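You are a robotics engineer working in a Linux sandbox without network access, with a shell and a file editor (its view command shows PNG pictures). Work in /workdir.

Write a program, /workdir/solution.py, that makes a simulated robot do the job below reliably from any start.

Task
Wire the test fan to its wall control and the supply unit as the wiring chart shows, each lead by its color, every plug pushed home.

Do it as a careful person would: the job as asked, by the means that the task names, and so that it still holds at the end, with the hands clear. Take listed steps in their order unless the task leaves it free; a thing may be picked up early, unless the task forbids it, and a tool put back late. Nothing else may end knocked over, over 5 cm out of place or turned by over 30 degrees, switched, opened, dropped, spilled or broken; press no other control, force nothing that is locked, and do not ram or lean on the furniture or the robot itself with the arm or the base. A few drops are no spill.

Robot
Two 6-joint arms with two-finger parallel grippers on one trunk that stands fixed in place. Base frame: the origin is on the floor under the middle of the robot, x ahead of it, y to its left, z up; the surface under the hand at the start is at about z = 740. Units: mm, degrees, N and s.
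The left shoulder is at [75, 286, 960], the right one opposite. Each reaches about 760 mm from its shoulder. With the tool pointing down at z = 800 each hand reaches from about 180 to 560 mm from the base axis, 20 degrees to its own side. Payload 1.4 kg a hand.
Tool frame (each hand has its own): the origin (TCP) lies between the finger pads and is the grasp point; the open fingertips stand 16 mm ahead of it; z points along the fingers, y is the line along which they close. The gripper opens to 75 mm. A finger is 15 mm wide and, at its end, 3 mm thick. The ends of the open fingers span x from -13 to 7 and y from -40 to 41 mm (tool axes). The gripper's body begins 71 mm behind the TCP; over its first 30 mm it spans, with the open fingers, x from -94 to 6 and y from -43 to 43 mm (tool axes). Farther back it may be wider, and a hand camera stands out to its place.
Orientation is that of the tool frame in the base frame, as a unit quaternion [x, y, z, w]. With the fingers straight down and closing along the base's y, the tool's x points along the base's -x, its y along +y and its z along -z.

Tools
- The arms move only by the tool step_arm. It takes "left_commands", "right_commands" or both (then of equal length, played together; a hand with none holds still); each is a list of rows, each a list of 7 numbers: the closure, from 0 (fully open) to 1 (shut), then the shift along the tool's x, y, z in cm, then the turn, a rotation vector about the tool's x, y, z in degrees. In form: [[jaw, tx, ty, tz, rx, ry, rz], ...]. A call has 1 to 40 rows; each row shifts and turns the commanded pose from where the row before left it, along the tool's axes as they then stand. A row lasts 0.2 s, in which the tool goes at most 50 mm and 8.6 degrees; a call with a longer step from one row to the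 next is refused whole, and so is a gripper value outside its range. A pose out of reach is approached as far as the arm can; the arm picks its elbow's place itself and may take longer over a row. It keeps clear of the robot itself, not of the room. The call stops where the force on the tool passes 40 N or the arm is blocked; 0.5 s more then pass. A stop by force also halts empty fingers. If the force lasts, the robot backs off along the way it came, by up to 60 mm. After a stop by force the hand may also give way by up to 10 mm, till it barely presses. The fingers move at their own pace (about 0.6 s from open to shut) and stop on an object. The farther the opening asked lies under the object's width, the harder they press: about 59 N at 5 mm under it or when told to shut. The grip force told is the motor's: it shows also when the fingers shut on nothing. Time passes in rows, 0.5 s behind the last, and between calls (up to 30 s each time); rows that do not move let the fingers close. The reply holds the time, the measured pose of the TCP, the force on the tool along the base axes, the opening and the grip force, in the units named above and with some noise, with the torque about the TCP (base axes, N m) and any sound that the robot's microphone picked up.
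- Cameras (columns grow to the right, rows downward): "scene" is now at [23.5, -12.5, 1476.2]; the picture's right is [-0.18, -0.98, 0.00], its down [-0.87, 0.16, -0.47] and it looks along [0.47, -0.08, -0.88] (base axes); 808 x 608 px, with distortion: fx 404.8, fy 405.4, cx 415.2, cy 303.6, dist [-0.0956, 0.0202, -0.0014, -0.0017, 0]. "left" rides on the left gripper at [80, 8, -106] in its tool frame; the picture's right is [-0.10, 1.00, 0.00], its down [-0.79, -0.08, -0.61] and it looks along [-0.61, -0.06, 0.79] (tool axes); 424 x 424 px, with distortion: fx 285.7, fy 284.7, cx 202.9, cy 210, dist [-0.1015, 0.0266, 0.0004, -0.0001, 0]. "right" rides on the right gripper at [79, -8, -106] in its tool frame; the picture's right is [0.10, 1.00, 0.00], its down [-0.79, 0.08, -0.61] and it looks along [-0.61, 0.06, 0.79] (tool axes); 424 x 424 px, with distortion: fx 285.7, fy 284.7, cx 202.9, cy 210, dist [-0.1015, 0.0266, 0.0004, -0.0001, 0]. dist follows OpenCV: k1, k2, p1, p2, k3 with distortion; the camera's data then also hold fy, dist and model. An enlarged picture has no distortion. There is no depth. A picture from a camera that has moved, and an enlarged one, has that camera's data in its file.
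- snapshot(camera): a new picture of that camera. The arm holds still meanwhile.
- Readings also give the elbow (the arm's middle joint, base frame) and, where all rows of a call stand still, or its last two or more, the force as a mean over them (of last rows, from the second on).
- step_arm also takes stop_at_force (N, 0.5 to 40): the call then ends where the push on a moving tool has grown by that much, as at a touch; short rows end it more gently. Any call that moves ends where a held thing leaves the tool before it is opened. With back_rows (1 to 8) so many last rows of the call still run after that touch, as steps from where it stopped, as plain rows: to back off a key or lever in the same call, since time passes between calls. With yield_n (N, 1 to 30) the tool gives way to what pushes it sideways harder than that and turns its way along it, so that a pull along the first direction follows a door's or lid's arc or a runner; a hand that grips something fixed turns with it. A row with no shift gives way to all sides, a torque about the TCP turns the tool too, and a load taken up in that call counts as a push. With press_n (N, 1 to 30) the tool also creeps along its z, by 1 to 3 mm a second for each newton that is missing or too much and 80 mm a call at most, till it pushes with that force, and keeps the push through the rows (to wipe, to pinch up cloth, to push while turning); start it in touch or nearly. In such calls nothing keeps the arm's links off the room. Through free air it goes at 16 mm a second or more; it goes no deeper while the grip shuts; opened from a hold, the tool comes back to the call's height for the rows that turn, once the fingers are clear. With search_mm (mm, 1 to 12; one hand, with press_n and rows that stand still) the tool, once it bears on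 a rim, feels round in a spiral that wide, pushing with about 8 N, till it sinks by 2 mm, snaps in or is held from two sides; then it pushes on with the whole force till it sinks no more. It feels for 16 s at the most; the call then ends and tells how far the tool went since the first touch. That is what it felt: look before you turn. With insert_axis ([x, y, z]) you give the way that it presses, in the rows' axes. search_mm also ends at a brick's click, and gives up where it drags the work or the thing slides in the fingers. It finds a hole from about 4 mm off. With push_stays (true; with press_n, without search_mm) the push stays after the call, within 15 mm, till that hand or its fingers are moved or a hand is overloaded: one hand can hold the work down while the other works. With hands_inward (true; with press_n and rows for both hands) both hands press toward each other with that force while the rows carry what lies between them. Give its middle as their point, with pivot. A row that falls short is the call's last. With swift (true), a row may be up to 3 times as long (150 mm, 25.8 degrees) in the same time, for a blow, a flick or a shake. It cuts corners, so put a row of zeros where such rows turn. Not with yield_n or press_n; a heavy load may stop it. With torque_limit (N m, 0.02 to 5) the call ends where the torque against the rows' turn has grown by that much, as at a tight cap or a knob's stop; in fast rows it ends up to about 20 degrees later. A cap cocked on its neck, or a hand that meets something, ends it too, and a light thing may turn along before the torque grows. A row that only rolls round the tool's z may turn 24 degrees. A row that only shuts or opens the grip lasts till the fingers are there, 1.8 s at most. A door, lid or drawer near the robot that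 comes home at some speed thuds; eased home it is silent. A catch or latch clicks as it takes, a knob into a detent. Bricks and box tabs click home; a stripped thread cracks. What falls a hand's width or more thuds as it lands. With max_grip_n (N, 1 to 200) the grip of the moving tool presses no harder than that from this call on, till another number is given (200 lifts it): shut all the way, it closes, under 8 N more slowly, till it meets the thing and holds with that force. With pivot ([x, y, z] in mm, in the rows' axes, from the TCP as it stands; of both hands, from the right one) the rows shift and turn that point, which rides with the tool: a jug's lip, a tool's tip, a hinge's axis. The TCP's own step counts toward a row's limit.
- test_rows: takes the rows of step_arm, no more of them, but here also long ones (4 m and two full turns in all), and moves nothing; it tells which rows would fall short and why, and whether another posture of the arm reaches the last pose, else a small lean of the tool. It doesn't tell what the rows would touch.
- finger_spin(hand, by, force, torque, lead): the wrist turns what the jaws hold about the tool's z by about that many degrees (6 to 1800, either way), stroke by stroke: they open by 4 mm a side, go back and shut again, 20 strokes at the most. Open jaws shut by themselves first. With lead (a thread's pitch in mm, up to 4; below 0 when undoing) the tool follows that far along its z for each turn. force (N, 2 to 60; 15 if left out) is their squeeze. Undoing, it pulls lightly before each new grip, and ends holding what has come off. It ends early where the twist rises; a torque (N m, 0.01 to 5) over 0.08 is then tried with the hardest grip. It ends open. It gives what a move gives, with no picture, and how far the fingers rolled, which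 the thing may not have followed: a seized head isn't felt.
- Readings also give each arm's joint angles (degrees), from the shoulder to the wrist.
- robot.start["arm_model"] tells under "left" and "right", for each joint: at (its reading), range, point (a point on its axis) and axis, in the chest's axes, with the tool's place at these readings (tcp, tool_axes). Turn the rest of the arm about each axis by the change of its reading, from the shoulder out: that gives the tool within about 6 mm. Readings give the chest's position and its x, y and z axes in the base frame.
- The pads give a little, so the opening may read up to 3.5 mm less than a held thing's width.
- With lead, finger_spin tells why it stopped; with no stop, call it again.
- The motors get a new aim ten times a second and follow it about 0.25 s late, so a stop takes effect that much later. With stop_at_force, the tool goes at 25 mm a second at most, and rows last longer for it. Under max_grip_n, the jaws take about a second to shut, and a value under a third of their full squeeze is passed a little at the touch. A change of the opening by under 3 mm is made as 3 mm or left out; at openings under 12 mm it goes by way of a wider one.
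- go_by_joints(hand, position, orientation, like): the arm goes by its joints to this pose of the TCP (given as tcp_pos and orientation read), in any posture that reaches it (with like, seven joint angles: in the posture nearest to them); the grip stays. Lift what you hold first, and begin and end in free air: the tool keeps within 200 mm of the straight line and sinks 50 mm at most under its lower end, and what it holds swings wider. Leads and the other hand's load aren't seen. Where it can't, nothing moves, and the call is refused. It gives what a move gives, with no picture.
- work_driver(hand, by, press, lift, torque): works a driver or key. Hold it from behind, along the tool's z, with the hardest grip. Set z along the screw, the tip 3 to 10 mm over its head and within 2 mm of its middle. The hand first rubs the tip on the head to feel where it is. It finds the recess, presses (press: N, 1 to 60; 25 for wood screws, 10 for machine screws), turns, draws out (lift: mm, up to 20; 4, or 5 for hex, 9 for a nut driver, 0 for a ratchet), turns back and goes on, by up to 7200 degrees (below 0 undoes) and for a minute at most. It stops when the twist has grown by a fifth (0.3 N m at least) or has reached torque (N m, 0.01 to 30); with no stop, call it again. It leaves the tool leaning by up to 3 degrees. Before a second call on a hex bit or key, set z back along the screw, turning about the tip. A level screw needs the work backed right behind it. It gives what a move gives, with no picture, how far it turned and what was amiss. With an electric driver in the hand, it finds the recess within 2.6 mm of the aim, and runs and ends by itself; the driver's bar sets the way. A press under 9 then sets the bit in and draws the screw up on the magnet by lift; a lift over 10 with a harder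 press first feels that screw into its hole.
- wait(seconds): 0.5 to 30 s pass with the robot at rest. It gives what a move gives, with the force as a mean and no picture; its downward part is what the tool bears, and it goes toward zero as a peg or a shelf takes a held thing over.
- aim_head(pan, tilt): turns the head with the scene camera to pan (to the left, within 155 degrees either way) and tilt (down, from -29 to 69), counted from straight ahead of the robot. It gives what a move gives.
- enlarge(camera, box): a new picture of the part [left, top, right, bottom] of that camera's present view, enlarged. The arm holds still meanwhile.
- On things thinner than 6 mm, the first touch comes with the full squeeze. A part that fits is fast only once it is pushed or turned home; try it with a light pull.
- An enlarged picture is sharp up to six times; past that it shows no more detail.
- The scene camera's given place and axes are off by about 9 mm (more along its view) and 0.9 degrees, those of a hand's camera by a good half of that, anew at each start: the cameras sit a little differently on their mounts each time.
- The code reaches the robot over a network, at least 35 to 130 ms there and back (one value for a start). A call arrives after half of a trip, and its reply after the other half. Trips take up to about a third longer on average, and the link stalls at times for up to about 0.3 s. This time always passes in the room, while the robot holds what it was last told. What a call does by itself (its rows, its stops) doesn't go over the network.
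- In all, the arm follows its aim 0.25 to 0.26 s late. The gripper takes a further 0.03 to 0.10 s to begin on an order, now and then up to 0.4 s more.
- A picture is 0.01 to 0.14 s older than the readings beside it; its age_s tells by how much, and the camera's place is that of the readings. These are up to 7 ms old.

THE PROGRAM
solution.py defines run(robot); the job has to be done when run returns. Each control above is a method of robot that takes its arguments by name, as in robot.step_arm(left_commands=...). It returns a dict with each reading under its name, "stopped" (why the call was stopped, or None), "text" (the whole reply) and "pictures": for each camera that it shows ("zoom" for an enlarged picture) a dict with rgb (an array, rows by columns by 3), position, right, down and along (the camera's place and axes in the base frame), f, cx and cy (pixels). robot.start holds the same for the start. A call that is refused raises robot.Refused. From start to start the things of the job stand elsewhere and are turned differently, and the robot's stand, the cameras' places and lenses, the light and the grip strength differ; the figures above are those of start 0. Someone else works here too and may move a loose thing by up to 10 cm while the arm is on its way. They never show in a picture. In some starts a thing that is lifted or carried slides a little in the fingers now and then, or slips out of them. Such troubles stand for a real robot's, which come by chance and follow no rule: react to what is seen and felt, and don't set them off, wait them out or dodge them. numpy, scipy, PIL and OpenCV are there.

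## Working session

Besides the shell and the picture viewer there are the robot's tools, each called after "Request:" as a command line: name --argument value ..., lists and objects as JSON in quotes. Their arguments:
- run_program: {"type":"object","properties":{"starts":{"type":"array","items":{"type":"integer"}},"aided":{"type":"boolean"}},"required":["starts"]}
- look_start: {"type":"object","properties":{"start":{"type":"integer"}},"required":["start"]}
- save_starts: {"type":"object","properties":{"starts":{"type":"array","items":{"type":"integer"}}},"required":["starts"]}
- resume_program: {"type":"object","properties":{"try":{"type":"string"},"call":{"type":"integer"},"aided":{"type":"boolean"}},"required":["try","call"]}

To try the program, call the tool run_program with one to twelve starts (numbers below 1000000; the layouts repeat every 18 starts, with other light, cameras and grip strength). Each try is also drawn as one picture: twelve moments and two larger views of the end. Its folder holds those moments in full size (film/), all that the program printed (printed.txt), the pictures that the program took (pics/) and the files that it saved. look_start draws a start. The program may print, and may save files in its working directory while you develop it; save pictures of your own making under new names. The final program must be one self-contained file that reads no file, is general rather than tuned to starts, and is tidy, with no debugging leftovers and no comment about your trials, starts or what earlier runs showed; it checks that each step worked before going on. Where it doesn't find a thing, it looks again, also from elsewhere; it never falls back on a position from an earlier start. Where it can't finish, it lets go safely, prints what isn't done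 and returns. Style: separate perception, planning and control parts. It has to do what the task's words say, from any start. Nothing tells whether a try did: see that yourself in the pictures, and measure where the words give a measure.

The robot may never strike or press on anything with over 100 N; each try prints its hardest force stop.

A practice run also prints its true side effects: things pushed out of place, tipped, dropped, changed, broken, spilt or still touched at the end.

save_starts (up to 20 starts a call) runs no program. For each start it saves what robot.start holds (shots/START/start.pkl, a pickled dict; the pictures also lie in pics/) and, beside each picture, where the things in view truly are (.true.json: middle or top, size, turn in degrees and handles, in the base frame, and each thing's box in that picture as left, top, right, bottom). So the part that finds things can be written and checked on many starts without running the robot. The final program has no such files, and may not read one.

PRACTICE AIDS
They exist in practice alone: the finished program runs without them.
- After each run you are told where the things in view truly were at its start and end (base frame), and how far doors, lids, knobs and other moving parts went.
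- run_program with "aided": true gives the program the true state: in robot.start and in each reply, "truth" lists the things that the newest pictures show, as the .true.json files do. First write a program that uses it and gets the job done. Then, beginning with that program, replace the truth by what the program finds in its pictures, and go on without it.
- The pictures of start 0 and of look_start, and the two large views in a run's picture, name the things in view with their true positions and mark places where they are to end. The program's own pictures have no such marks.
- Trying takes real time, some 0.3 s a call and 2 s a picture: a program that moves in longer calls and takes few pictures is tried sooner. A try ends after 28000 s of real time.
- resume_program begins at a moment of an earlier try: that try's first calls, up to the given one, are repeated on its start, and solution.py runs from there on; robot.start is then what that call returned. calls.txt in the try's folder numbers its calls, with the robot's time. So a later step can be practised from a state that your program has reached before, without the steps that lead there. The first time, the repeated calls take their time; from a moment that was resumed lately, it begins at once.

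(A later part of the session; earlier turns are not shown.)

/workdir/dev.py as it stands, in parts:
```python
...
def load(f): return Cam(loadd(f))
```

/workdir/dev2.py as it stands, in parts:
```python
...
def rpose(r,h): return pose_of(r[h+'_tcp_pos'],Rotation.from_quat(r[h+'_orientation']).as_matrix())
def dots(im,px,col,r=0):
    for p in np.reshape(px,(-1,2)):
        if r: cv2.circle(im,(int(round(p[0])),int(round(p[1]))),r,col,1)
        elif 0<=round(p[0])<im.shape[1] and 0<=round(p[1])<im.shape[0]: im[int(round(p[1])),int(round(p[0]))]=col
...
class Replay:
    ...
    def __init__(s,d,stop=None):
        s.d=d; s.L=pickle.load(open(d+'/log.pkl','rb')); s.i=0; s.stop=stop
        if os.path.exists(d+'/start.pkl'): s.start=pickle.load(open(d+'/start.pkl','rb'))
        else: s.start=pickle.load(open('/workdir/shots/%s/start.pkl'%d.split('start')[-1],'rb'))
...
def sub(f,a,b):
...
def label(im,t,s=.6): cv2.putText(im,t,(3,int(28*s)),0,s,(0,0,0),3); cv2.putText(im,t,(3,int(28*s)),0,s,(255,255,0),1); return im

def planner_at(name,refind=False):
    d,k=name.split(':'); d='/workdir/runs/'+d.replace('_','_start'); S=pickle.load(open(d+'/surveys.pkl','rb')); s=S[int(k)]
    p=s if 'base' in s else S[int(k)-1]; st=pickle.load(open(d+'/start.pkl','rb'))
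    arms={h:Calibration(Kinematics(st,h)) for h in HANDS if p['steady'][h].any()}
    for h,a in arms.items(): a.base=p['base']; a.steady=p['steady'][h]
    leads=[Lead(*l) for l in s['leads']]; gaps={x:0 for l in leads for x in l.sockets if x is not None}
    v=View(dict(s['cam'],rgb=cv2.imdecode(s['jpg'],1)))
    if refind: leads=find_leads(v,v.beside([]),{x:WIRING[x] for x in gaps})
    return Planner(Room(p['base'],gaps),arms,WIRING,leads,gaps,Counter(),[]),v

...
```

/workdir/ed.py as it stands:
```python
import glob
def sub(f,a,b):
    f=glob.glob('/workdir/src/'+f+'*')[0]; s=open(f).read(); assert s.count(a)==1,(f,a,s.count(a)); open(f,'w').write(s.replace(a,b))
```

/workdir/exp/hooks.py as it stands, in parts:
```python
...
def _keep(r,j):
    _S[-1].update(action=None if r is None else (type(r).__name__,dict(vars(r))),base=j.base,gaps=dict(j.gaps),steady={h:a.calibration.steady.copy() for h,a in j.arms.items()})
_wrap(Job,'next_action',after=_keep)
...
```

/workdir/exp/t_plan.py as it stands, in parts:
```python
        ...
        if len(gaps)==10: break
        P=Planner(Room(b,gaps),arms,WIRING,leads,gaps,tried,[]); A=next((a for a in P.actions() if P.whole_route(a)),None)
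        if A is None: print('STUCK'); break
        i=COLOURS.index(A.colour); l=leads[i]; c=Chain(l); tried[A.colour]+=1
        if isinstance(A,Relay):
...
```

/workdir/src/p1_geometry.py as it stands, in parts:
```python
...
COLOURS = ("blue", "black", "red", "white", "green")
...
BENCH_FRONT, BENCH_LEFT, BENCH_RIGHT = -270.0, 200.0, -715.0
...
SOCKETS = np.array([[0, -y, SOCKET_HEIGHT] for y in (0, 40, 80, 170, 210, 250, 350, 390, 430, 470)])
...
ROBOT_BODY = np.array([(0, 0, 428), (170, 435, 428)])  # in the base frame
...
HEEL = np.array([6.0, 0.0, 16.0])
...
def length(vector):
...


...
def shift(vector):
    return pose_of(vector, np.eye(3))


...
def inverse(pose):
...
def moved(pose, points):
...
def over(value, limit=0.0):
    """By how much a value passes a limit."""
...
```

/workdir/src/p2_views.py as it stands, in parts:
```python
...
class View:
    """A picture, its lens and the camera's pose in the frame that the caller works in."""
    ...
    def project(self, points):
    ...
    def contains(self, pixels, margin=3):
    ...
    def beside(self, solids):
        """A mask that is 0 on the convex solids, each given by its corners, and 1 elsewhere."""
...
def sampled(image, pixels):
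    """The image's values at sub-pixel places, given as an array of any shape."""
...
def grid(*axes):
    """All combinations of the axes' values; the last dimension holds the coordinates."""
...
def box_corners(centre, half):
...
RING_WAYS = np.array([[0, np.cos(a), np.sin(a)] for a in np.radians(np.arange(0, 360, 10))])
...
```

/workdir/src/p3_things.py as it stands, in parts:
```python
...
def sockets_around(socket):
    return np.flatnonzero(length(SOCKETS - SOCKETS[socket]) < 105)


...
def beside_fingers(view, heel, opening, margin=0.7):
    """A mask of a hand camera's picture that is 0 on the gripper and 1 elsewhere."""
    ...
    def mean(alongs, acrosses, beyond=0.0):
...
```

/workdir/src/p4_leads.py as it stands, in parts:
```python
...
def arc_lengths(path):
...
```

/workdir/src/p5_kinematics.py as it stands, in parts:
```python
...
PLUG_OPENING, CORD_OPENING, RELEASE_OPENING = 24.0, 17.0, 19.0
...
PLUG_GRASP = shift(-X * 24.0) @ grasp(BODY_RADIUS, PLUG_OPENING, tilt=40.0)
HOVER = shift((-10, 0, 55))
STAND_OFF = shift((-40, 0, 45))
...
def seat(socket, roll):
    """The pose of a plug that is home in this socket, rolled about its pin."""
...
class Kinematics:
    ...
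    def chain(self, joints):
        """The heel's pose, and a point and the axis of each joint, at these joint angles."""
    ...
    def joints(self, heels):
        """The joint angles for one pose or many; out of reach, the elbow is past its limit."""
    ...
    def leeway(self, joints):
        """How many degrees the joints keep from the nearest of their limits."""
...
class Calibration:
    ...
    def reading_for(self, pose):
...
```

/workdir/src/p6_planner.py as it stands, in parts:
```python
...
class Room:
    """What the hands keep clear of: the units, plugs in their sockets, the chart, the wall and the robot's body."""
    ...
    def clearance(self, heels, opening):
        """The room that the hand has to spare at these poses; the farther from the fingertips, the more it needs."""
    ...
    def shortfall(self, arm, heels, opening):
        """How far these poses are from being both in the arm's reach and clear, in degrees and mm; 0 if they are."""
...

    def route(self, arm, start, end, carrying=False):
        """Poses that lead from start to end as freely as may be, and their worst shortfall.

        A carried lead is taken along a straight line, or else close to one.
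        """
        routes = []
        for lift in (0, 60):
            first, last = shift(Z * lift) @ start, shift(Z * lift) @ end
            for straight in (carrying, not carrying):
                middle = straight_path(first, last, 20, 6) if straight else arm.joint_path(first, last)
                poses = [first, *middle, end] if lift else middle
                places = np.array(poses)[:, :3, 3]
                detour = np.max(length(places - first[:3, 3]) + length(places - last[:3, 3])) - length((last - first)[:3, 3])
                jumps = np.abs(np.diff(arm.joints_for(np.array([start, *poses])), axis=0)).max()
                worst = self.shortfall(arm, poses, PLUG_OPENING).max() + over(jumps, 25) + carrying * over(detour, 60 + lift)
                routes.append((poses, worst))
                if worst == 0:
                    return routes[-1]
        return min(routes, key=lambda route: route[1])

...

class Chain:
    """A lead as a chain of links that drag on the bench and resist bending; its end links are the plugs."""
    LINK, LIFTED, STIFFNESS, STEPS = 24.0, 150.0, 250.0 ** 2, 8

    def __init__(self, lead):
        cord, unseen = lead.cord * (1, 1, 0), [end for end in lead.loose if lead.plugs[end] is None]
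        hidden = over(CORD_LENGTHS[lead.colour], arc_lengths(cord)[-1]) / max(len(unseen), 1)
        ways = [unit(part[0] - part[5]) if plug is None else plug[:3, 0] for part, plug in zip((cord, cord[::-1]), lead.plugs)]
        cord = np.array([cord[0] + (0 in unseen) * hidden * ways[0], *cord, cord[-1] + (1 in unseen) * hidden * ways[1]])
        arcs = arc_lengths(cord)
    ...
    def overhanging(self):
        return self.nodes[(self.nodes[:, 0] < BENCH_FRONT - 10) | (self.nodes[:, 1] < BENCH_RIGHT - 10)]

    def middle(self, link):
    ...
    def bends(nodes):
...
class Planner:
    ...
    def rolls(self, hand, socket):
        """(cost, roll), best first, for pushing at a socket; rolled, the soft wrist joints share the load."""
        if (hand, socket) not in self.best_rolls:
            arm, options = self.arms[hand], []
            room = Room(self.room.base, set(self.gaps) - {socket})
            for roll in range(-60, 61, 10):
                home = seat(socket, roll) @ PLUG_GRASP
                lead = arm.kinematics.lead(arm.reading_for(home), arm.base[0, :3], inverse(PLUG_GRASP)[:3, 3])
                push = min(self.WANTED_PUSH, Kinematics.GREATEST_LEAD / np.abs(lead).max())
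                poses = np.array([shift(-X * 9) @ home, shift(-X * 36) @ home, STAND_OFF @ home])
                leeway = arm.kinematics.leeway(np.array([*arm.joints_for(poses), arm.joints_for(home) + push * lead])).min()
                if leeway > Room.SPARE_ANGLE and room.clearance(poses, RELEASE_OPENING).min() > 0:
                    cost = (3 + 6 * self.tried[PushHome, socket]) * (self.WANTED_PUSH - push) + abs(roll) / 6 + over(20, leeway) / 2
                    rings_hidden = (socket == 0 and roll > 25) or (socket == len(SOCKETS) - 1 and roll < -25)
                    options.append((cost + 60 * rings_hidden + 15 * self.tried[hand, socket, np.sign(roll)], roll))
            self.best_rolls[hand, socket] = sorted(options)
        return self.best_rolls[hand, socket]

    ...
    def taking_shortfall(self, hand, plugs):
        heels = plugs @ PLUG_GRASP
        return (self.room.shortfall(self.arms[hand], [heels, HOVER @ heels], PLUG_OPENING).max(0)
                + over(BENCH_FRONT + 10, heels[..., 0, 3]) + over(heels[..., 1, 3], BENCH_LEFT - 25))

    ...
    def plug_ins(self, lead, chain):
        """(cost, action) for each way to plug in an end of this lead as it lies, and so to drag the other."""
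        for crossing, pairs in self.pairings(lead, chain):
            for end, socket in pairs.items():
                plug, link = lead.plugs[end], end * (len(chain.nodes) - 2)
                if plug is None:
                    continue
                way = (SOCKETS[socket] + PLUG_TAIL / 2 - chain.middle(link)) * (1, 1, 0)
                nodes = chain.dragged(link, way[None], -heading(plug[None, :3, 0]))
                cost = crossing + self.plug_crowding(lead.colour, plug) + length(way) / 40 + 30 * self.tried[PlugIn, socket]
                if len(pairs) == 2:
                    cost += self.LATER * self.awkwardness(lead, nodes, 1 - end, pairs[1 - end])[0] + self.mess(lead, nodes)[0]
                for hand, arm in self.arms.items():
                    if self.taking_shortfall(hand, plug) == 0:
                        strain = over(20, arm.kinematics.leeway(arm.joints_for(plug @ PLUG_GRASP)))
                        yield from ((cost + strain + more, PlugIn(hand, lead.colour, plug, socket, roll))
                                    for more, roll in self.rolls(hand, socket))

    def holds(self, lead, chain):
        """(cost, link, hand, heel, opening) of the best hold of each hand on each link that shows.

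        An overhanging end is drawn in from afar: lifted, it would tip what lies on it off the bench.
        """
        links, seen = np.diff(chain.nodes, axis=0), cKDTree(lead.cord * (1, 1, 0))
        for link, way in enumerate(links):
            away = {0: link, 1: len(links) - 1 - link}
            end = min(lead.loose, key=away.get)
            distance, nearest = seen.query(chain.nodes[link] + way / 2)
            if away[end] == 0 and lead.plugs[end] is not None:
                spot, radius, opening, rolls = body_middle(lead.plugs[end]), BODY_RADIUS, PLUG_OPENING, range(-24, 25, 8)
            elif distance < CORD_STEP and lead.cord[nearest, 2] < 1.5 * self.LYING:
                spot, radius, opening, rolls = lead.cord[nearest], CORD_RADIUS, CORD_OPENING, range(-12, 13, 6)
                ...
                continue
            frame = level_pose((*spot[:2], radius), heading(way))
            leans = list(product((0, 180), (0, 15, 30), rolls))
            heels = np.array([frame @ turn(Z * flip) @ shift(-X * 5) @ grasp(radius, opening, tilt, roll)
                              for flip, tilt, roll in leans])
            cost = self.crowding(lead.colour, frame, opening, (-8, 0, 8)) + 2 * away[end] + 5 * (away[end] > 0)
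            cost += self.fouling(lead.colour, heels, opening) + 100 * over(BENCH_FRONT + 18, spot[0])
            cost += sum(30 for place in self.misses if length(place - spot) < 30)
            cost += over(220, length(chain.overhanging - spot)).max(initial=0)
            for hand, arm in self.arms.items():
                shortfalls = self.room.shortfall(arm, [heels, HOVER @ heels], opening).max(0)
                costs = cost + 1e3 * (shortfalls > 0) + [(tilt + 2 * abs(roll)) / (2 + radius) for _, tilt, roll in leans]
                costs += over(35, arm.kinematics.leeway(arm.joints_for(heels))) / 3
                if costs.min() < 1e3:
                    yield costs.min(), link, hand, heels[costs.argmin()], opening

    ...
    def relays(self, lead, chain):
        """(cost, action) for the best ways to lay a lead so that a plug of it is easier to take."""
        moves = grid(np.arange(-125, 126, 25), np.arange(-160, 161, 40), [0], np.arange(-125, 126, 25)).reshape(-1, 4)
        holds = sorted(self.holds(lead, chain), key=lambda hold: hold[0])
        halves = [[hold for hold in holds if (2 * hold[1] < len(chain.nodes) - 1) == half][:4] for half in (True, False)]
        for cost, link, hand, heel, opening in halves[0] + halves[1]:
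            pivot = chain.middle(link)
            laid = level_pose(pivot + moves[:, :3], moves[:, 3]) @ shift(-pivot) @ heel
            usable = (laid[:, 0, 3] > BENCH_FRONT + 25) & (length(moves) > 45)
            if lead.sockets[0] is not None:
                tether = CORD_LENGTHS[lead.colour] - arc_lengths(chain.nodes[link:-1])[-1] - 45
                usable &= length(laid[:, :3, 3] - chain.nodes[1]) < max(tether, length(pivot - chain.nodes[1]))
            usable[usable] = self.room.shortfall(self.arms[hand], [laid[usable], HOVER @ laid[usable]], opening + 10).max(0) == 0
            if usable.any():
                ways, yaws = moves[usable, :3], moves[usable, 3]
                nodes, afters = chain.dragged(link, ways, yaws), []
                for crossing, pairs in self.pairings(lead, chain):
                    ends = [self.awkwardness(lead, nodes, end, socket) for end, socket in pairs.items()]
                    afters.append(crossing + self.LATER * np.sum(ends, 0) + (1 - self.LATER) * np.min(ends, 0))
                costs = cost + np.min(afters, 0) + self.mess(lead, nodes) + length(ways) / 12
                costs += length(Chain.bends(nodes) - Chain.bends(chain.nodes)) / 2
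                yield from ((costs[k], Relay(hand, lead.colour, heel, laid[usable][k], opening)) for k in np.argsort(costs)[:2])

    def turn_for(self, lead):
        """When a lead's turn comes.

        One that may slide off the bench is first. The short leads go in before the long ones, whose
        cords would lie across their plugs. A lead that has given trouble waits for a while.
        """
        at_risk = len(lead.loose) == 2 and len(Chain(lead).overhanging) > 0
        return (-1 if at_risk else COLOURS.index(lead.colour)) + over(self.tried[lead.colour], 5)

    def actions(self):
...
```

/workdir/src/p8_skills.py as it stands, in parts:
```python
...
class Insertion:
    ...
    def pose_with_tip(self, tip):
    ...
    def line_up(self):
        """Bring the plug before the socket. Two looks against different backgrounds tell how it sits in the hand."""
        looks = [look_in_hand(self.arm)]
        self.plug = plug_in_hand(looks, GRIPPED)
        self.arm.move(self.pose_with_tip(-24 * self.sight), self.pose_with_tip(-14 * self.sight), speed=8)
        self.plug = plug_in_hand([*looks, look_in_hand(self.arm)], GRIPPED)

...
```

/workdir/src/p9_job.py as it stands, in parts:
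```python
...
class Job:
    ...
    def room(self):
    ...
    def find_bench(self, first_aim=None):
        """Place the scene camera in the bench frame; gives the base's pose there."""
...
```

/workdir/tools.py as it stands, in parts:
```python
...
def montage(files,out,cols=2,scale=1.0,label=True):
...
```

```bash
cd /workdir && cat > /tmp/e.py <<'EOF'
import sys; sys.path.insert(0,'/workdir')
from ed import sub
sub('p1','ROBOT_BODY = np.array([(0, 0, 428), (170, 435, 428)])  # in the base frame','ROBOT_BODY = np.array([155, 422, 846])  # how far it reaches from the base frame\'s origin')
sub('p9','box_corners(*ROBOT_BODY))','box_corners(Z * ROBOT_BODY[2], (*ROBOT_BODY[:2] + 18, 1)))')
sub('p6','''    SPARE_ANGLE = 7.0
''','''    SPARE_ANGLE = 7.0
    HAND_BALLS = np.array([(72, 0, -128, 43), (-55, 0, -40, 84)])  # centres and radii that the robot keeps off its body
''')
sub('p6','''    def __init__(self, base, filled):
''','''    def __init__(self, filled):
''')
sub('p6','''        self.base, self.boxes = base, np.array(''','''        self.boxes = np.array(''')
sub('p6','''    def clearance(self, heels, opening):
''','''    def clearance(self, arm, heels, opening):
''')
sub('p6','''        points = np.float32(outline @ np.swapaxes(heels[..., :3, :3], -1, -2) + heels[..., None, :3, 3])
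        gaps = (np.abs(moved(inverse(self.base), points) - ROBOT_BODY[0]) - ROBOT_BODY[1]).max(-1)
        x, y, z = np.moveaxis(points, -1, 0)
''','''        (x, y, z), gaps = np.moveaxis(np.float32(placed(heels, outline)), -1, 0), np.inf
''')
sub('p6','''        return (gaps - 2 - 0.05 * length(outline)).min(-1)
''','''        balls = placed(arm.motors_frame @ heels, self.HAND_BALLS[:, :3])
        off_body = length(over(np.abs(balls), ROBOT_BODY)) - self.HAND_BALLS[:, 3]
        return np.minimum((gaps - 2 - 0.05 * length(outline)).min(-1), off_body.min(-1))
''')
sub('p6','over(-self.clearance(heels, opening))','over(-self.clearance(arm, heels, opening))')
sub('p6','room = Room(self.room.base, set(self.gaps) - {socket})','room = Room(set(self.gaps) - {socket})')
sub('p6','room.clearance(poses, RELEASE_OPENING)','room.clearance(arm, poses, RELEASE_OPENING)')
sub('p6','''        spots = grid(xs, (-opening / 2 - 1, 0, opening / 2 + 1), [0]).reshape(-1, 3)
        spots = (spots @ np.swapaxes(poses[..., :3, :3], -1, -2) + poses[..., None, :3, 3]) * (1, 1, 0)
''','''        spots = placed(poses, grid(xs, (-opening / 2 - 1, 0, opening / 2 + 1), [0]).reshape(-1, 3)) * (1, 1, 0)
''')
sub('p1','''def nudge(change''','''def placed(poses, points):
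    """The points as each of many poses moves them."""
    return points @ np.swapaxes(poses[..., :3, :3], -1, -2) + poses[..., None, :3, 3]


def nudge(change''')
sub('p5','''    def joints_for(self, poses):
        return self.kinematics.joints(shift(-self.steady[6:]) @ inverse(self.base) @ poses) - self.steady[:6]

    def pose_at(self, joints):
        return self.base @ shift(self.steady[6:]) @ self.kinematics.chain(joints + self.steady[:6])[0]
''','''    @property
    def motors_frame(self):
        """The bench's pose in the base frame, as this arm's motors have it."""
        return shift(-self.steady[6:]) @ inverse(self.base)

    def joints_for(self, poses):
        return self.kinematics.joints(self.motors_frame @ poses) - self.steady[:6]

    def pose_at(self, joints):
        return inverse(self.motors_frame) @ self.kinematics.chain(joints + self.steady[:6])[0]
''')
sub('p9','return Room(self.base, self.gaps)','return Room(self.gaps)')
sub('p9','''        self.scene, self.base = None, np.eye(4)
        self.leads, self.gaps, self.snapped = [], {}, set()
''','''        self.scene, self.leads, self.gaps, self.snapped = None, [], {}, set()
''')
sub('p9','''        self.base = self.find_bench()
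''','''        base = self.find_bench()
''')
sub('p9','arm.calibration.base = self.base','arm.calibration.base = base')
EOF
python3 /tmp/e.py; sed -i "s/Room(p\['base'\],gaps)/Room(gaps)/" dev2.py; sed -i 's/Room(b,gaps)/Room(gaps)/; s/i=COLOURS.index(A.colour)/i=[l.colour for l in leads].index(A.colour)/' exp/t_plan.py; sed -i "s/base=j.base/base=j.arms['right'].calibration.base/" exp/hooks.py
cat > exp/t_rolls.py <<'EOF'
exec(open('/workdir/dev2.py').read())
for n in ('017_40:14','017_58:19','016_4:20','015_4:5'):
    P,v=planner_at(n); arm=P.arms['right']; print(n,arm.steady.round(1))
    for s in (8,9): print('  ',s,[(round(c),r) for c,r in P.rolls('right',s)])
    for roll in (-50,-40,-30,-20,-10,0):
        home=seat(9,roll)@PLUG_GRASP; poses=np.array([shift(-X*9)@home,shift((-38,0,6))@home,STAND_OFF@home]); R=np.array([arm.reading_for(p) for p in poses])
        lead = arm.kinematics.lead(arm.reading_for(home), arm.base[0, :3], inverse(PLUG_GRASP)[:3, 3])
        print('     ',roll,Room([]).clearance(arm,poses,19).round(),(length(over(abs(placed(R,np.array([[71,-7,-130]]))),(154,421,846)))-34).ravel().round(),arm.kinematics.leeway(arm.joints_for(poses)).round(),round(26.5/abs(lead).max()))
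EOF
python3 exp/t_rolls.py
```

```text
017_40:14 [-0.2 -0.1  0.8  0.1 -1.3 -1.5 14.  -3.9  2.1]
   8 [(7, -40), (14, -30), (20, -20), (23, -10), (26, 0), (30, 10)]
   9 [(71, -40)]
      -50 [3. 6. 6.] [41. 20. 21.] [28. 27. 27.] 33
      -40 [4. 2. 4.] [36. 16. 19.] [30. 26. 28.] 28
      -30 [ 3. -2.  1.] [31. 11. 16.] [27. 22. 24.] 25
      -20 [ 9. -8. -1.] [25.  5. 13.] [24. 18. 21.] 23
      -10 [  8. -13.  -4.] [19. -1. 10.] [21. 15. 19.] 22
      0 [  2. -19.  -8.] [13. -7.  6.] [19. 14. 17.] 21
017_58:19 [ -0.2   0.1   0.3   0.8  -1.2  -1.3  -1.8 -15.    2.4]
   8 [(7, -40), (8, -50), (14, -30), (20, -20), (23, -10), (26, 0), (30, 10), (31, 20)]
   9 [(71, -40)]
      -50 [3. 7. 6.] [40. 19. 20.] [29. 27. 27.] 33
      -40 [4. 3. 4.] [35. 15. 17.] [30. 25. 27.] 29
      -30 [ 3. -2.  1.] [30. 10. 15.] [26. 21. 24.] 25
      -20 [ 9. -7. -1.] [24.  4. 12.] [23. 18. 21.] 23
      -10 [  8. -13.  -4.] [18. -2.  8.] [21. 15. 19.] 22
      0 [  2. -18.  -8.] [12. -8.  4.] [19. 13. 17.] 21
016_4:20 [-0.6 -0.   0.3  0.6 -1.  -1.   2.4  2.8  1.1]
   8 [(7, -40), (8, -50), (14, -30), (20, -20), (23, -10), (26, 0), (30, 10), (31, 20)]
   9 [(71, -40)]
      -50 [3. 7. 7.] [40. 19. 20.] [29. 28. 28.] 33
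      -40 [4. 3. 5.] [35. 15. 18.] [30. 26. 27.] 29
      -30 [ 3. -1.  3.] [30. 10. 16.] [27. 21. 24.] 25
      -20 [ 9. -7. -0.] [25.  4. 13.] [23. 18. 21.] 23
      -10 [  8. -12.  -3.] [19. -2.  9.] [21. 15. 19.] 22
      0 [  3. -18.  -6.] [12. -8.  5.] [19. 13. 17.] 21
015_4:5 [-0.8 -0.2  0.5  0.7 -1.1 -1.   3.6  2.9  1.2]
   8 [(7, -40), (8, -50), (14, -30), (19, -20), (23, -10), (26, 0), (30, 10)]
   9 [(68, -50), (70, -60), (71, -40)]
      -50 [3. 6. 6.] [40. 20. 20.] [29. 28. 27.] 33
      -40 [4. 2. 4.] [35. 15. 18.] [30. 26. 27.] 29
      -30 [ 3. -3.  1.] [30. 10. 16.] [26. 21. 24.] 26
      -20 [ 9. -8. -1.] [25.  4. 13.] [23. 18. 21.] 23
      -10 [  7. -13.  -4.] [19. -2.  9.] [21. 15. 19.] 22
      0 [  1. -19.  -7.] [12. -8.  5.] [19. 13. 17.] 21
```

```bash
cd /workdir && cat > exp/v_roll.py <<'EOF'
exec(open('/workdir/dev2.py').read())
st=pickle.load(open('/workdir/runs/017_start40/start.pkl','rb')); h='right'
v=View(st['pictures'][h]); mount=inverse(rpose(st,h)@shift(HEEL))@v.given_pose; ims=[]
for back,upw in ((40,45),(28,4),(12,0)):
  for roll in (0,-20,-30,-40,-50):
    plug=shift((-back,0,upw))@seat(9,roll); heel=plug@PLUG_GRASP; v.pose=heel@mount
    free=beside_fingers(v,heel,10.5)*v.beside(map(plug_solid,[plug,shift(SOCKETS[8]),shift(SOCKETS[7]),shift(SOCKETS[6])]))
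    im=np.uint8(np.dstack([free]*3)*200); S=[]
    for s in (5,6,7,8,9):
        px=v.project(SOCKETS[s]+9*RING_WAYS); dots(im,px,(255,0,0),1); S.append(round(float((v.contains(px)*(sampled(free,px)>.99)).mean()),2))
    ims.append(label(im,'%d %s'%(roll,S),.55))
montage(ims,'/workdir/pics/m.png',5,.8)
EOF
python3 exp/v_roll.py
```

```text
(no output)
```

View /workdir/pics/m.png

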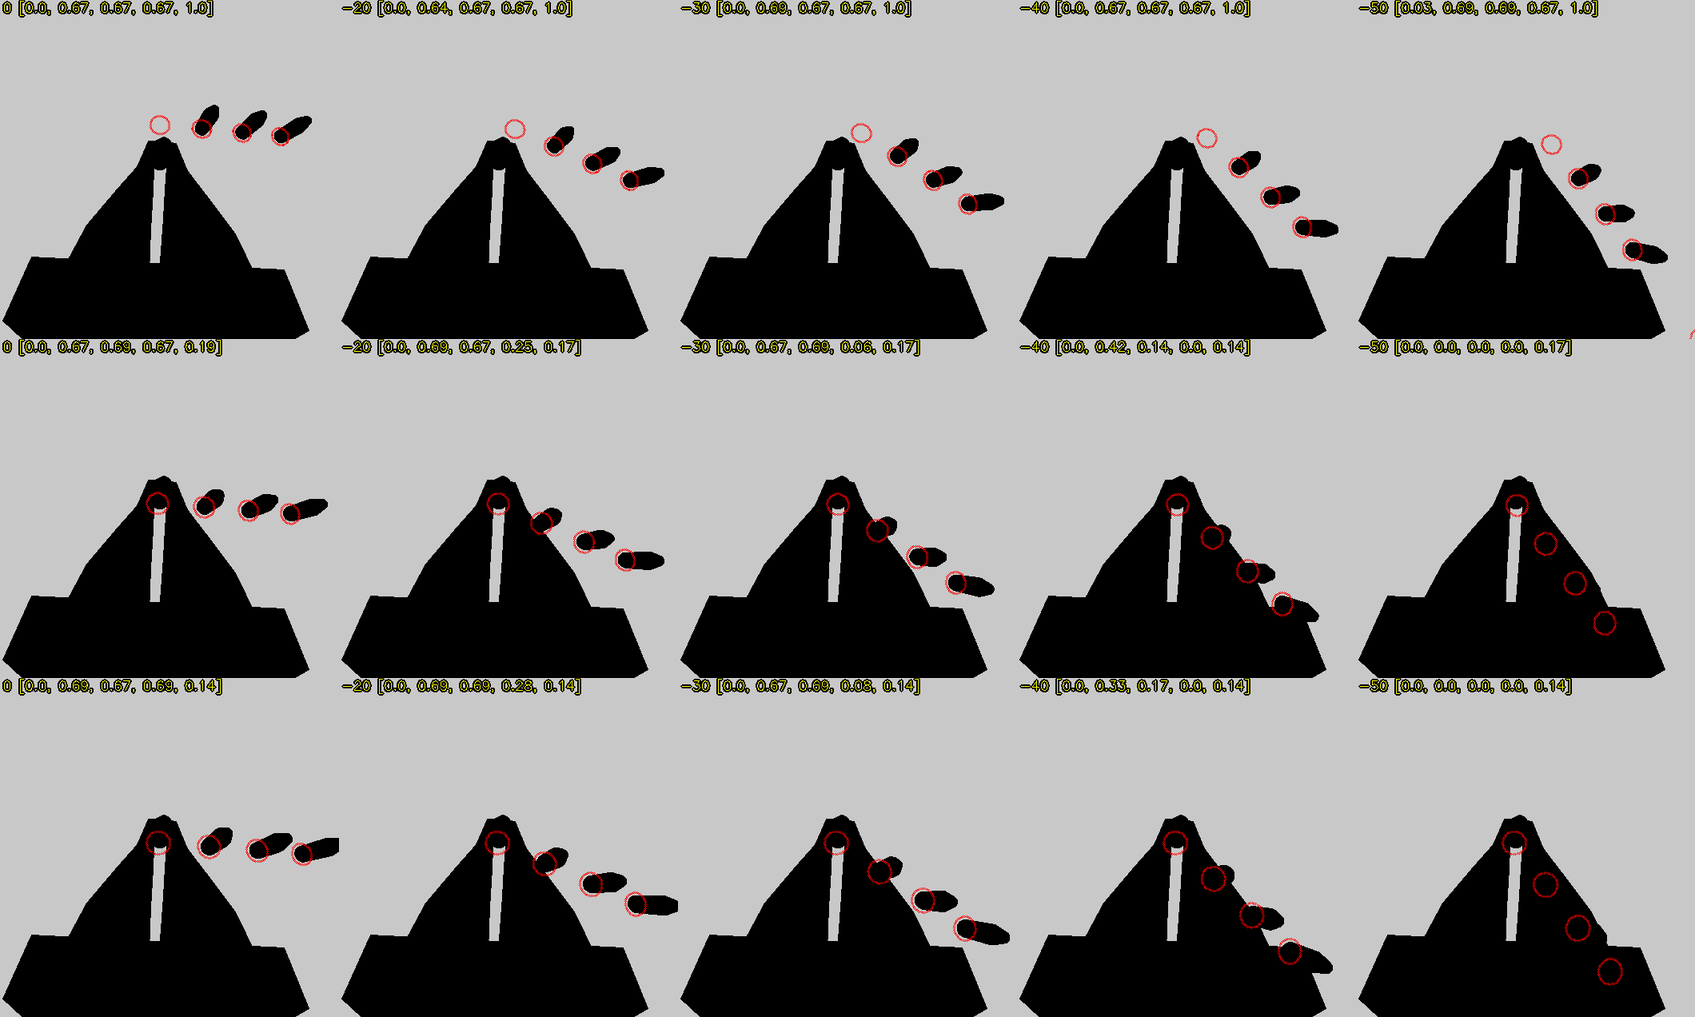

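```bash
cd /workdir && cat > /tmp/e.py <<'EOF'
import sys; sys.path.insert(0,'/workdir')
from ed import sub
sub('p2','SOCKETS[socket]) < 105)','SOCKETS[socket]) < 125)')
sub('p6','(72, 0, -128, 43)','(72, 0, -128, 40)')
sub('p6','shift(-X * 36) @ home','shift((-33, 0, 5)) @ home')
sub('p8','self.pose_with_tip(-24 * self.sight)','self.pose_with_tip(-19 * self.sight)')
sub('p6','''                    rings_hidden = (socket == 0 and roll > 25) or (socket == len(SOCKETS) - 1 and roll < -25)
                    options.append((cost + 60 * rings_hidden + 15 * self.tried[hand, socket, np.sign(roll)], roll))
''','''                    hiding = over(roll * {0: 1, len(SOCKETS) - 1: -1}.get(socket, 0), 20)  # a finger covers the other rings
                    options.append((cost + hiding ** 2 / 8 + 15 * self.tried[hand, socket, np.sign(roll)], roll))
''')
sub('p6','''    def route(self, arm, start''','''    def landing_shortfall(self, arm, heels, opening):
        """The shortfall in coming down on these poses, which may turn out to be a little nearer the robot."""
        return self.shortfall(arm, [heels, shift(-X * 8) @ HOVER @ heels], opening).max(0)

    def route(self, arm, start''')
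sub('p6','self.room.shortfall(self.arms[hand], [heels, HOVER @ heels], PLUG_OPENING).max(0)','self.room.landing_shortfall(self.arms[hand], heels, PLUG_OPENING)')
sub('p6','self.room.shortfall(arm, [heels, HOVER @ heels], opening).max(0)','self.room.landing_shortfall(arm, heels, opening)')
sub('p6','self.room.shortfall(self.arms[hand], [laid[usable], HOVER @ laid[usable]], opening + 10).max(0)','self.room.landing_shortfall(self.arms[hand], laid[usable], opening + 10)')
sub('p6','''        """(cost, link, hand, heel, opening) of the best hold of each hand on each link that shows.

        An overhanging end is drawn in from afar: lifted, it would tip what lies on it off the bench.
        """
''','''        """(cost, link, hand, heel, opening) of the best hold of each hand on each link that shows."""
''')
sub('p6','''            cost += over(220, length(chain.overhanging - spot)).max(initial=0)
''','')
sub('p6','''        return self.nodes[(self.nodes[:, 0] < BENCH_FRONT - 10) | (self.nodes[:, 1] < BENCH_RIGHT - 10)]
''','''        return from_edge(self.nodes) < -15

    def left_hanging(self, link, ways):
        """How much still hangs off the bench after a link is moved by these ways; its weight draws it straight out."""
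        arcs = arc_lengths(self.nodes)
        return over(np.abs(arcs - arcs[link])[self.overhanging].max(initial=0), from_edge(self.middle(link) + ways))
''')
sub('p6','''class Chain:
''','''def from_edge(points):
    """How far points lie inside the bench's front and right edges."""
    return np.minimum(points[..., 0] - BENCH_FRONT, points[..., 1] - BENCH_RIGHT)


class Chain:
''')
sub('p6','''                if len(pairs) == 2:
                    cost += self.LATER''','''                if len(pairs) == 2:
                    cost += 2 * chain.left_hanging(link, way)
                    cost += self.LATER''')
sub('p6','''                costs += length(Chain.bends(nodes) - Chain.bends(chain.nodes)) / 2
''','''                costs += length(Chain.bends(nodes) - Chain.bends(chain.nodes)) / 2 + 2 * chain.left_hanging(link, ways)
''')
sub('p6','''        One that may slide off the bench is first. The short leads go in before the long ones, whose
        cords would lie across their plugs. A lead that has given trouble waits for a while.
        """
        at_risk = len(lead.loose) == 2 and len(Chain(lead).overhanging) > 0
        return (-1 if at_risk else COLOURS.index(lead.colour)) + over(self.tried[lead.colour], 5)
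''','''        One that hangs off the bench is early, but after any that it could tip off. The short leads go in before
        the long ones, whose cords would lie across their plugs. A lead that has given trouble waits for a while.
        """
        chain = Chain(lead)
        brinks = np.concatenate([other.nodes[other.overhanging] for other in map(Chain, self.leads)])
        at_risk = len(lead.loose) == 2 and np.any(length(brinks[:, None] - chain.nodes[[0, -1]]) < 80)
        turn = -1 if chain.overhanging.any() else -2 if at_risk else COLOURS.index(lead.colour)
        return turn + over(self.tried[lead.colour], 5)
''')
sub('p6','        turn = -1 if chain.overhanging.any() else -2 if at_risk else COLOURS.index(lead.colour)\n        return turn +','        rank = -1 if chain.overhanging.any() else -2 if at_risk else COLOURS.index(lead.colour)\n        return rank +')
EOF
python3 /tmp/e.py; python3 exp/t_rolls.py | grep '^   9'; python3 exp/v_plan.py 017_55:0 015_1:1 017_55:1 017_55:7 017_37:9 017_55:3
```

```text
   9 [(71, -40)]
   9 [(71, -40)]
   9 [(71, -40)]
   9 [(68, -50), (70, -60), (71, -40)]
017_55:0 0.9s ['Relay left red at [-47.  91.] op 24 lean [0. 0.] by [26. 81.] yaw -25', 'Relay left red at [-51.  55.] op 17 lean [0. 0.] by [24. 80.] yaw -25']
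015_1:1 1.0s ['Relay left red at [-47.  90.] op 24 lean [0. 0.] by [51. 81.] yaw -25', 'Relay left red at [-62.   8.] op 17 lean [0. 0.] by [-53. 122.] yaw -50']
017_55:1 1.1s ['Relay left red at [-64. 101.] op 17 lean [0. 0.] by [-1. 47.] yaw -100', 'Relay left red at [-64. 101.] op 17 lean [0. 0.] by [ 1. 48.] yaw -125']
017_55:7 0.0s ['PlugIn right blue ->5 roll -30 from [-182.   -4.] 106', 'PlugIn right blue ->5 roll -40 from [-182.   -4.] 106']
017_37:9 0.3s ['Relay right red at [ -82. -287.] op 17 lean [-29. -12.] by [  27. -171.] yaw 125', 'Relay right red at [-153. -237.] op 17 lean [-15.   0.] by [  50. -163.] yaw 50']
017_55:3 1.1s ['PlugIn left red ->8 roll -40 from [ 64. 149.] 4', 'PlugIn left red ->8 roll -30 from [ 64. 149.] 4']Traceback (most recent call last):
  File "/tmp/e.py", line 3, in <module>
    sub('p2','SOCKETS[socket]) < 105)','SOCKETS[socket]) < 125)')
    ~~~^^^^^^^^^^^^^^^^^^^^^^^^^^^^^^^^^^^^^^^^^^^^^^^^^^^^^^^^^^
  File "/workdir/ed.py", line 3, in sub
    f=glob.glob('/workdir/src/'+f+'*')[0]; s=open(f).read(); assert s.count(a)==1,(f,a,s.count(a)); open(f,'w').write(s.replace(a,b))
                                                                    ^^^^^^^^^^^^^
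AssertionError: ('/workdir/src/p2_views.py', 'SOCKETS[socket]) < 105)', 0)
```

View /workdir/pics/m.png

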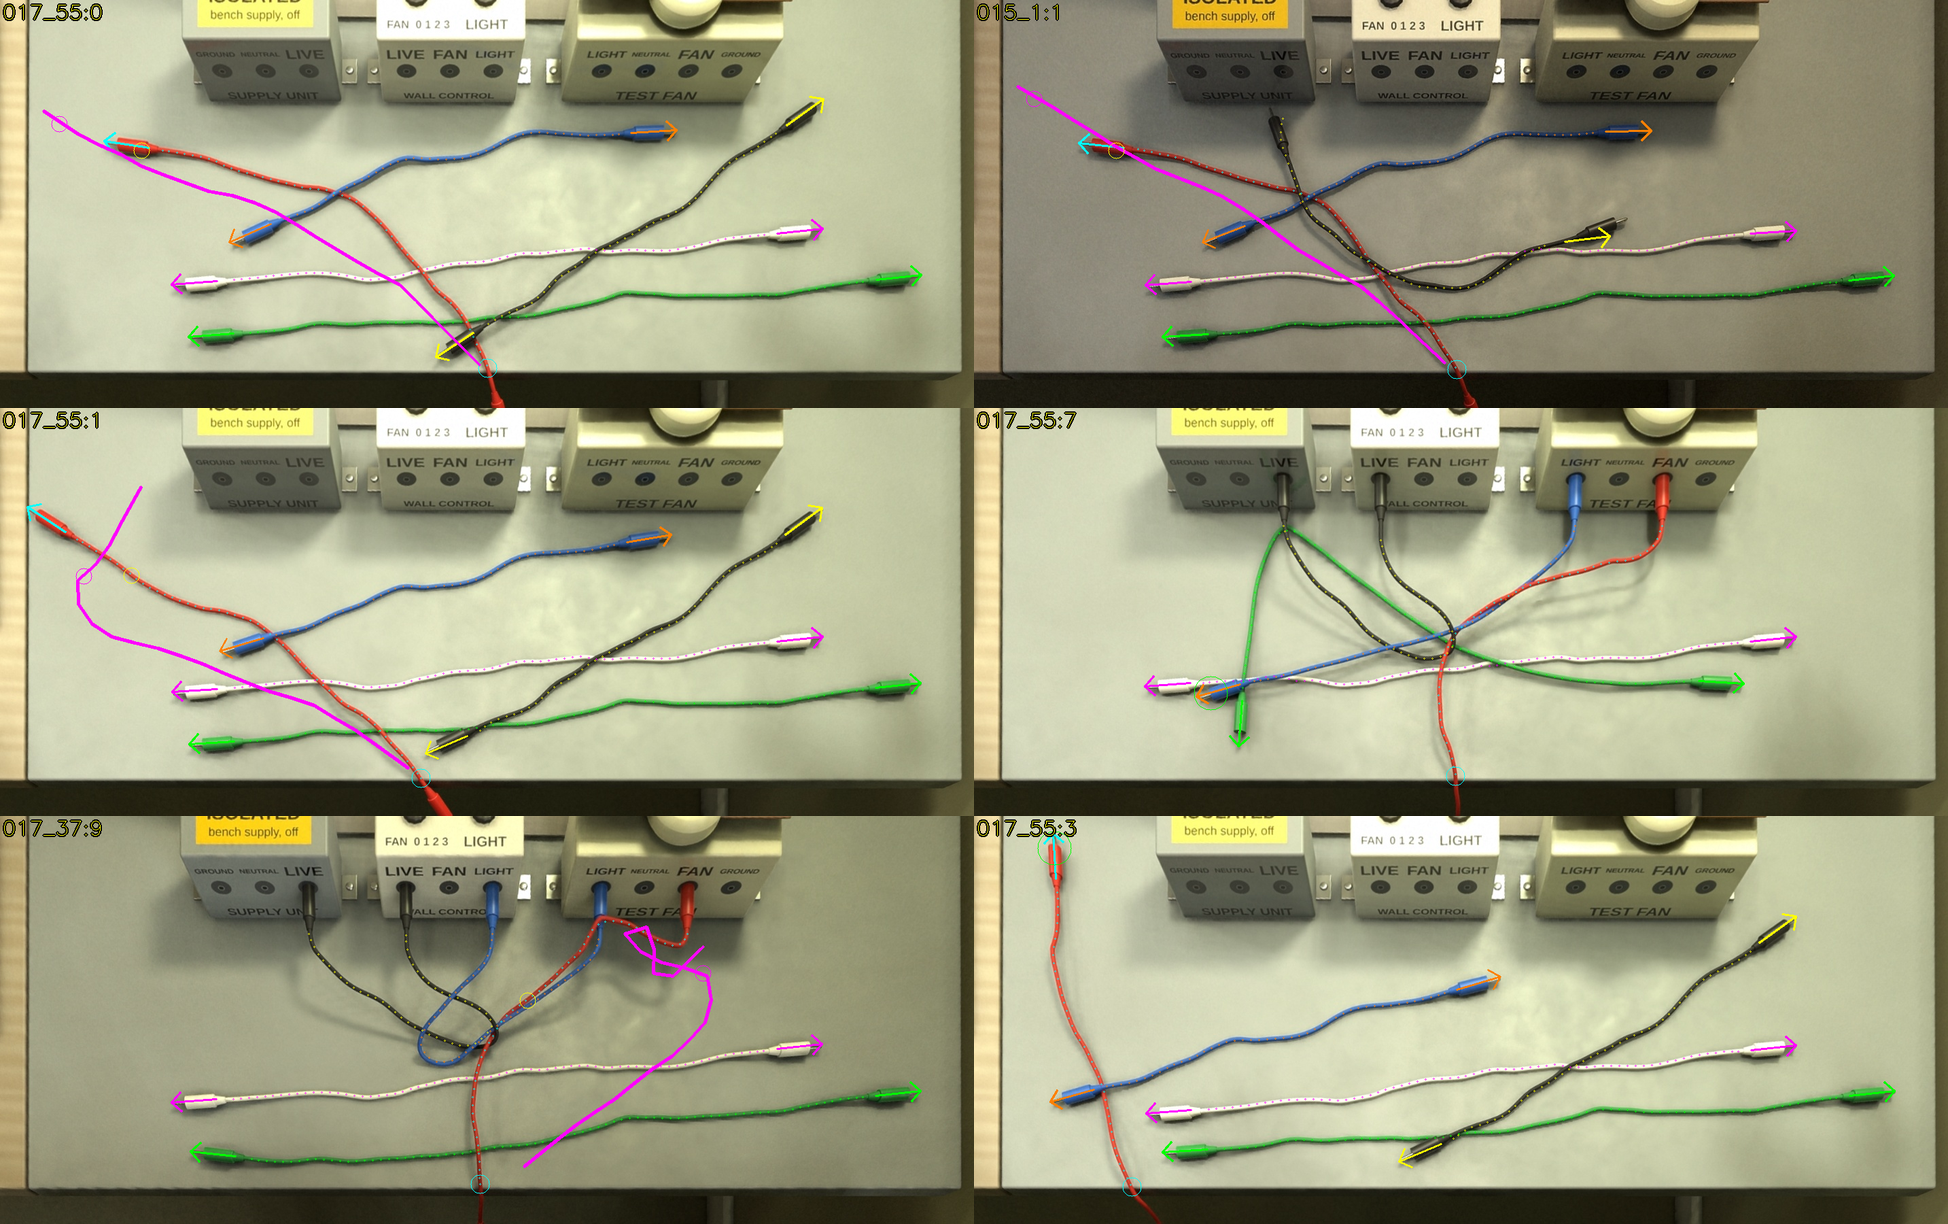

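```bash
cd /workdir && cat /tmp/e.py
```

```text
import sys; sys.path.insert(0,'/workdir')
from ed import sub
sub('p2','SOCKETS[socket]) < 105)','SOCKETS[socket]) < 125)')
sub('p6','(72, 0, -128, 43)','(72, 0, -128, 40)')
sub('p6','shift(-X * 36) @ home','shift((-33, 0, 5)) @ home')
sub('p8','self.pose_with_tip(-24 * self.sight)','self.pose_with_tip(-19 * self.sight)')
sub('p6','''                    rings_hidden = (socket == 0 and roll > 25) or (socket == len(SOCKETS) - 1 and roll < -25)
                    options.append((cost + 60 * rings_hidden + 15 * self.tried[hand, socket, np.sign(roll)], roll))
''','''                    hiding = over(roll * {0: 1, len(SOCKETS) - 1: -1}.get(socket, 0), 20)  # a finger covers the other rings
                    options.append((cost + hiding ** 2 / 8 + 15 * self.tried[hand, socket, np.sign(roll)], roll))
''')
sub('p6','''    def route(self, arm, start''','''    def landing_shortfall(self, arm, heels, opening):
        """The shortfall in coming down on these poses, which may turn out to be a little nearer the robot."""
        return self.shortfall(arm, [heels, shift(-X * 8) @ HOVER @ heels], opening).max(0)

    def route(self, arm, start''')
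sub('p6','self.room.shortfall(self.arms[hand], [heels, HOVER @ heels], PLUG_OPENING).max(0)','self.room.landing_shortfall(self.arms[hand], heels, PLUG_OPENING)')
sub('p6','self.room.shortfall(arm, [heels, HOVER @ heels], opening).max(0)','self.room.landing_shortfall(arm, heels, opening)')
sub('p6','self.room.shortfall(self.arms[hand], [laid[usable], HOVER @ laid[usable]], opening + 10).max(0)','self.room.landing_shortfall(self.arms[hand], laid[usable], opening + 10)')
sub('p6','''        """(cost, link, hand, heel, opening) of the best hold of each hand on each link that shows.

        An overhanging end is drawn in from afar: lifted, it would tip what lies on it off the bench.
        """
''','''        """(cost, link, hand, heel, opening) of the best hold of each hand on each link that shows."""
''')
sub('p6','''            cost += over(220, length(chain.overhanging - spot)).max(initial=0)
''','')
sub('p6','''        return self.nodes[(self.nodes[:, 0] < BENCH_FRONT - 10) | (self.nodes[:, 1] < BENCH_RIGHT - 10)]
''','''        return from_edge(self.nodes) < -15

    def left_hanging(self, link, ways):
        """How much still hangs off the bench after a link is moved by these ways; its weight draws it straight out."""
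        arcs = arc_lengths(self.nodes)
        return over(np.abs(arcs - arcs[link])[self.overhanging].max(initial=0), from_edge(self.middle(link) + ways))
''')
sub('p6','''class Chain:
''','''def from_edge(points):
    """How far points lie inside the bench's front and right edges."""
    return np.minimum(points[..., 0] - BENCH_FRONT, points[..., 1] - BENCH_RIGHT)


class Chain:
''')
sub('p6','''                if len(pairs) == 2:
                    cost += self.LATER''','''                if len(pairs) == 2:
                    cost += 2 * chain.left_hanging(link, way)
                    cost += self.LATER''')
sub('p6','''                costs += length(Chain.bends(nodes) - Chain.bends(chain.nodes)) / 2
''','''                costs += length(Chain.bends(nodes) - Chain.bends(chain.nodes)) / 2 + 2 * chain.left_hanging(link, ways)
''')
sub('p6','''        One that may slide off the bench is first. The short leads go in before the long ones, whose
        cords would lie across their plugs. A lead that has given trouble waits for a while.
        """
        at_risk = len(lead.loose) == 2 and len(Chain(lead).overhanging) > 0
        return (-1 if at_risk else COLOURS.index(lead.colour)) + over(self.tried[lead.colour], 5)
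''','''        One that hangs off the bench is early, but after any that it could tip off. The short leads go in before
        the long ones, whose cords would lie across their plugs. A lead that has given trouble waits for a while.
        """
        chain = Chain(lead)
        brinks = np.concatenate([other.nodes[other.overhanging] for other in map(Chain, self.leads)])
        at_risk = len(lead.loose) == 2 and np.any(length(brinks[:, None] - chain.nodes[[0, -1]]) < 80)
        turn = -1 if chain.overhanging.any() else -2 if at_risk else COLOURS.index(lead.colour)
        return turn + over(self.tried[lead.colour], 5)
''')
sub('p6','        turn = -1 if chain.overhanging.any() else -2 if at_risk else COLOURS.index(lead.colour)\n        return turn +','        rank = -1 if chain.overhanging.any() else -2 if at_risk else COLOURS.index(lead.colour)\n        return rank +')
```

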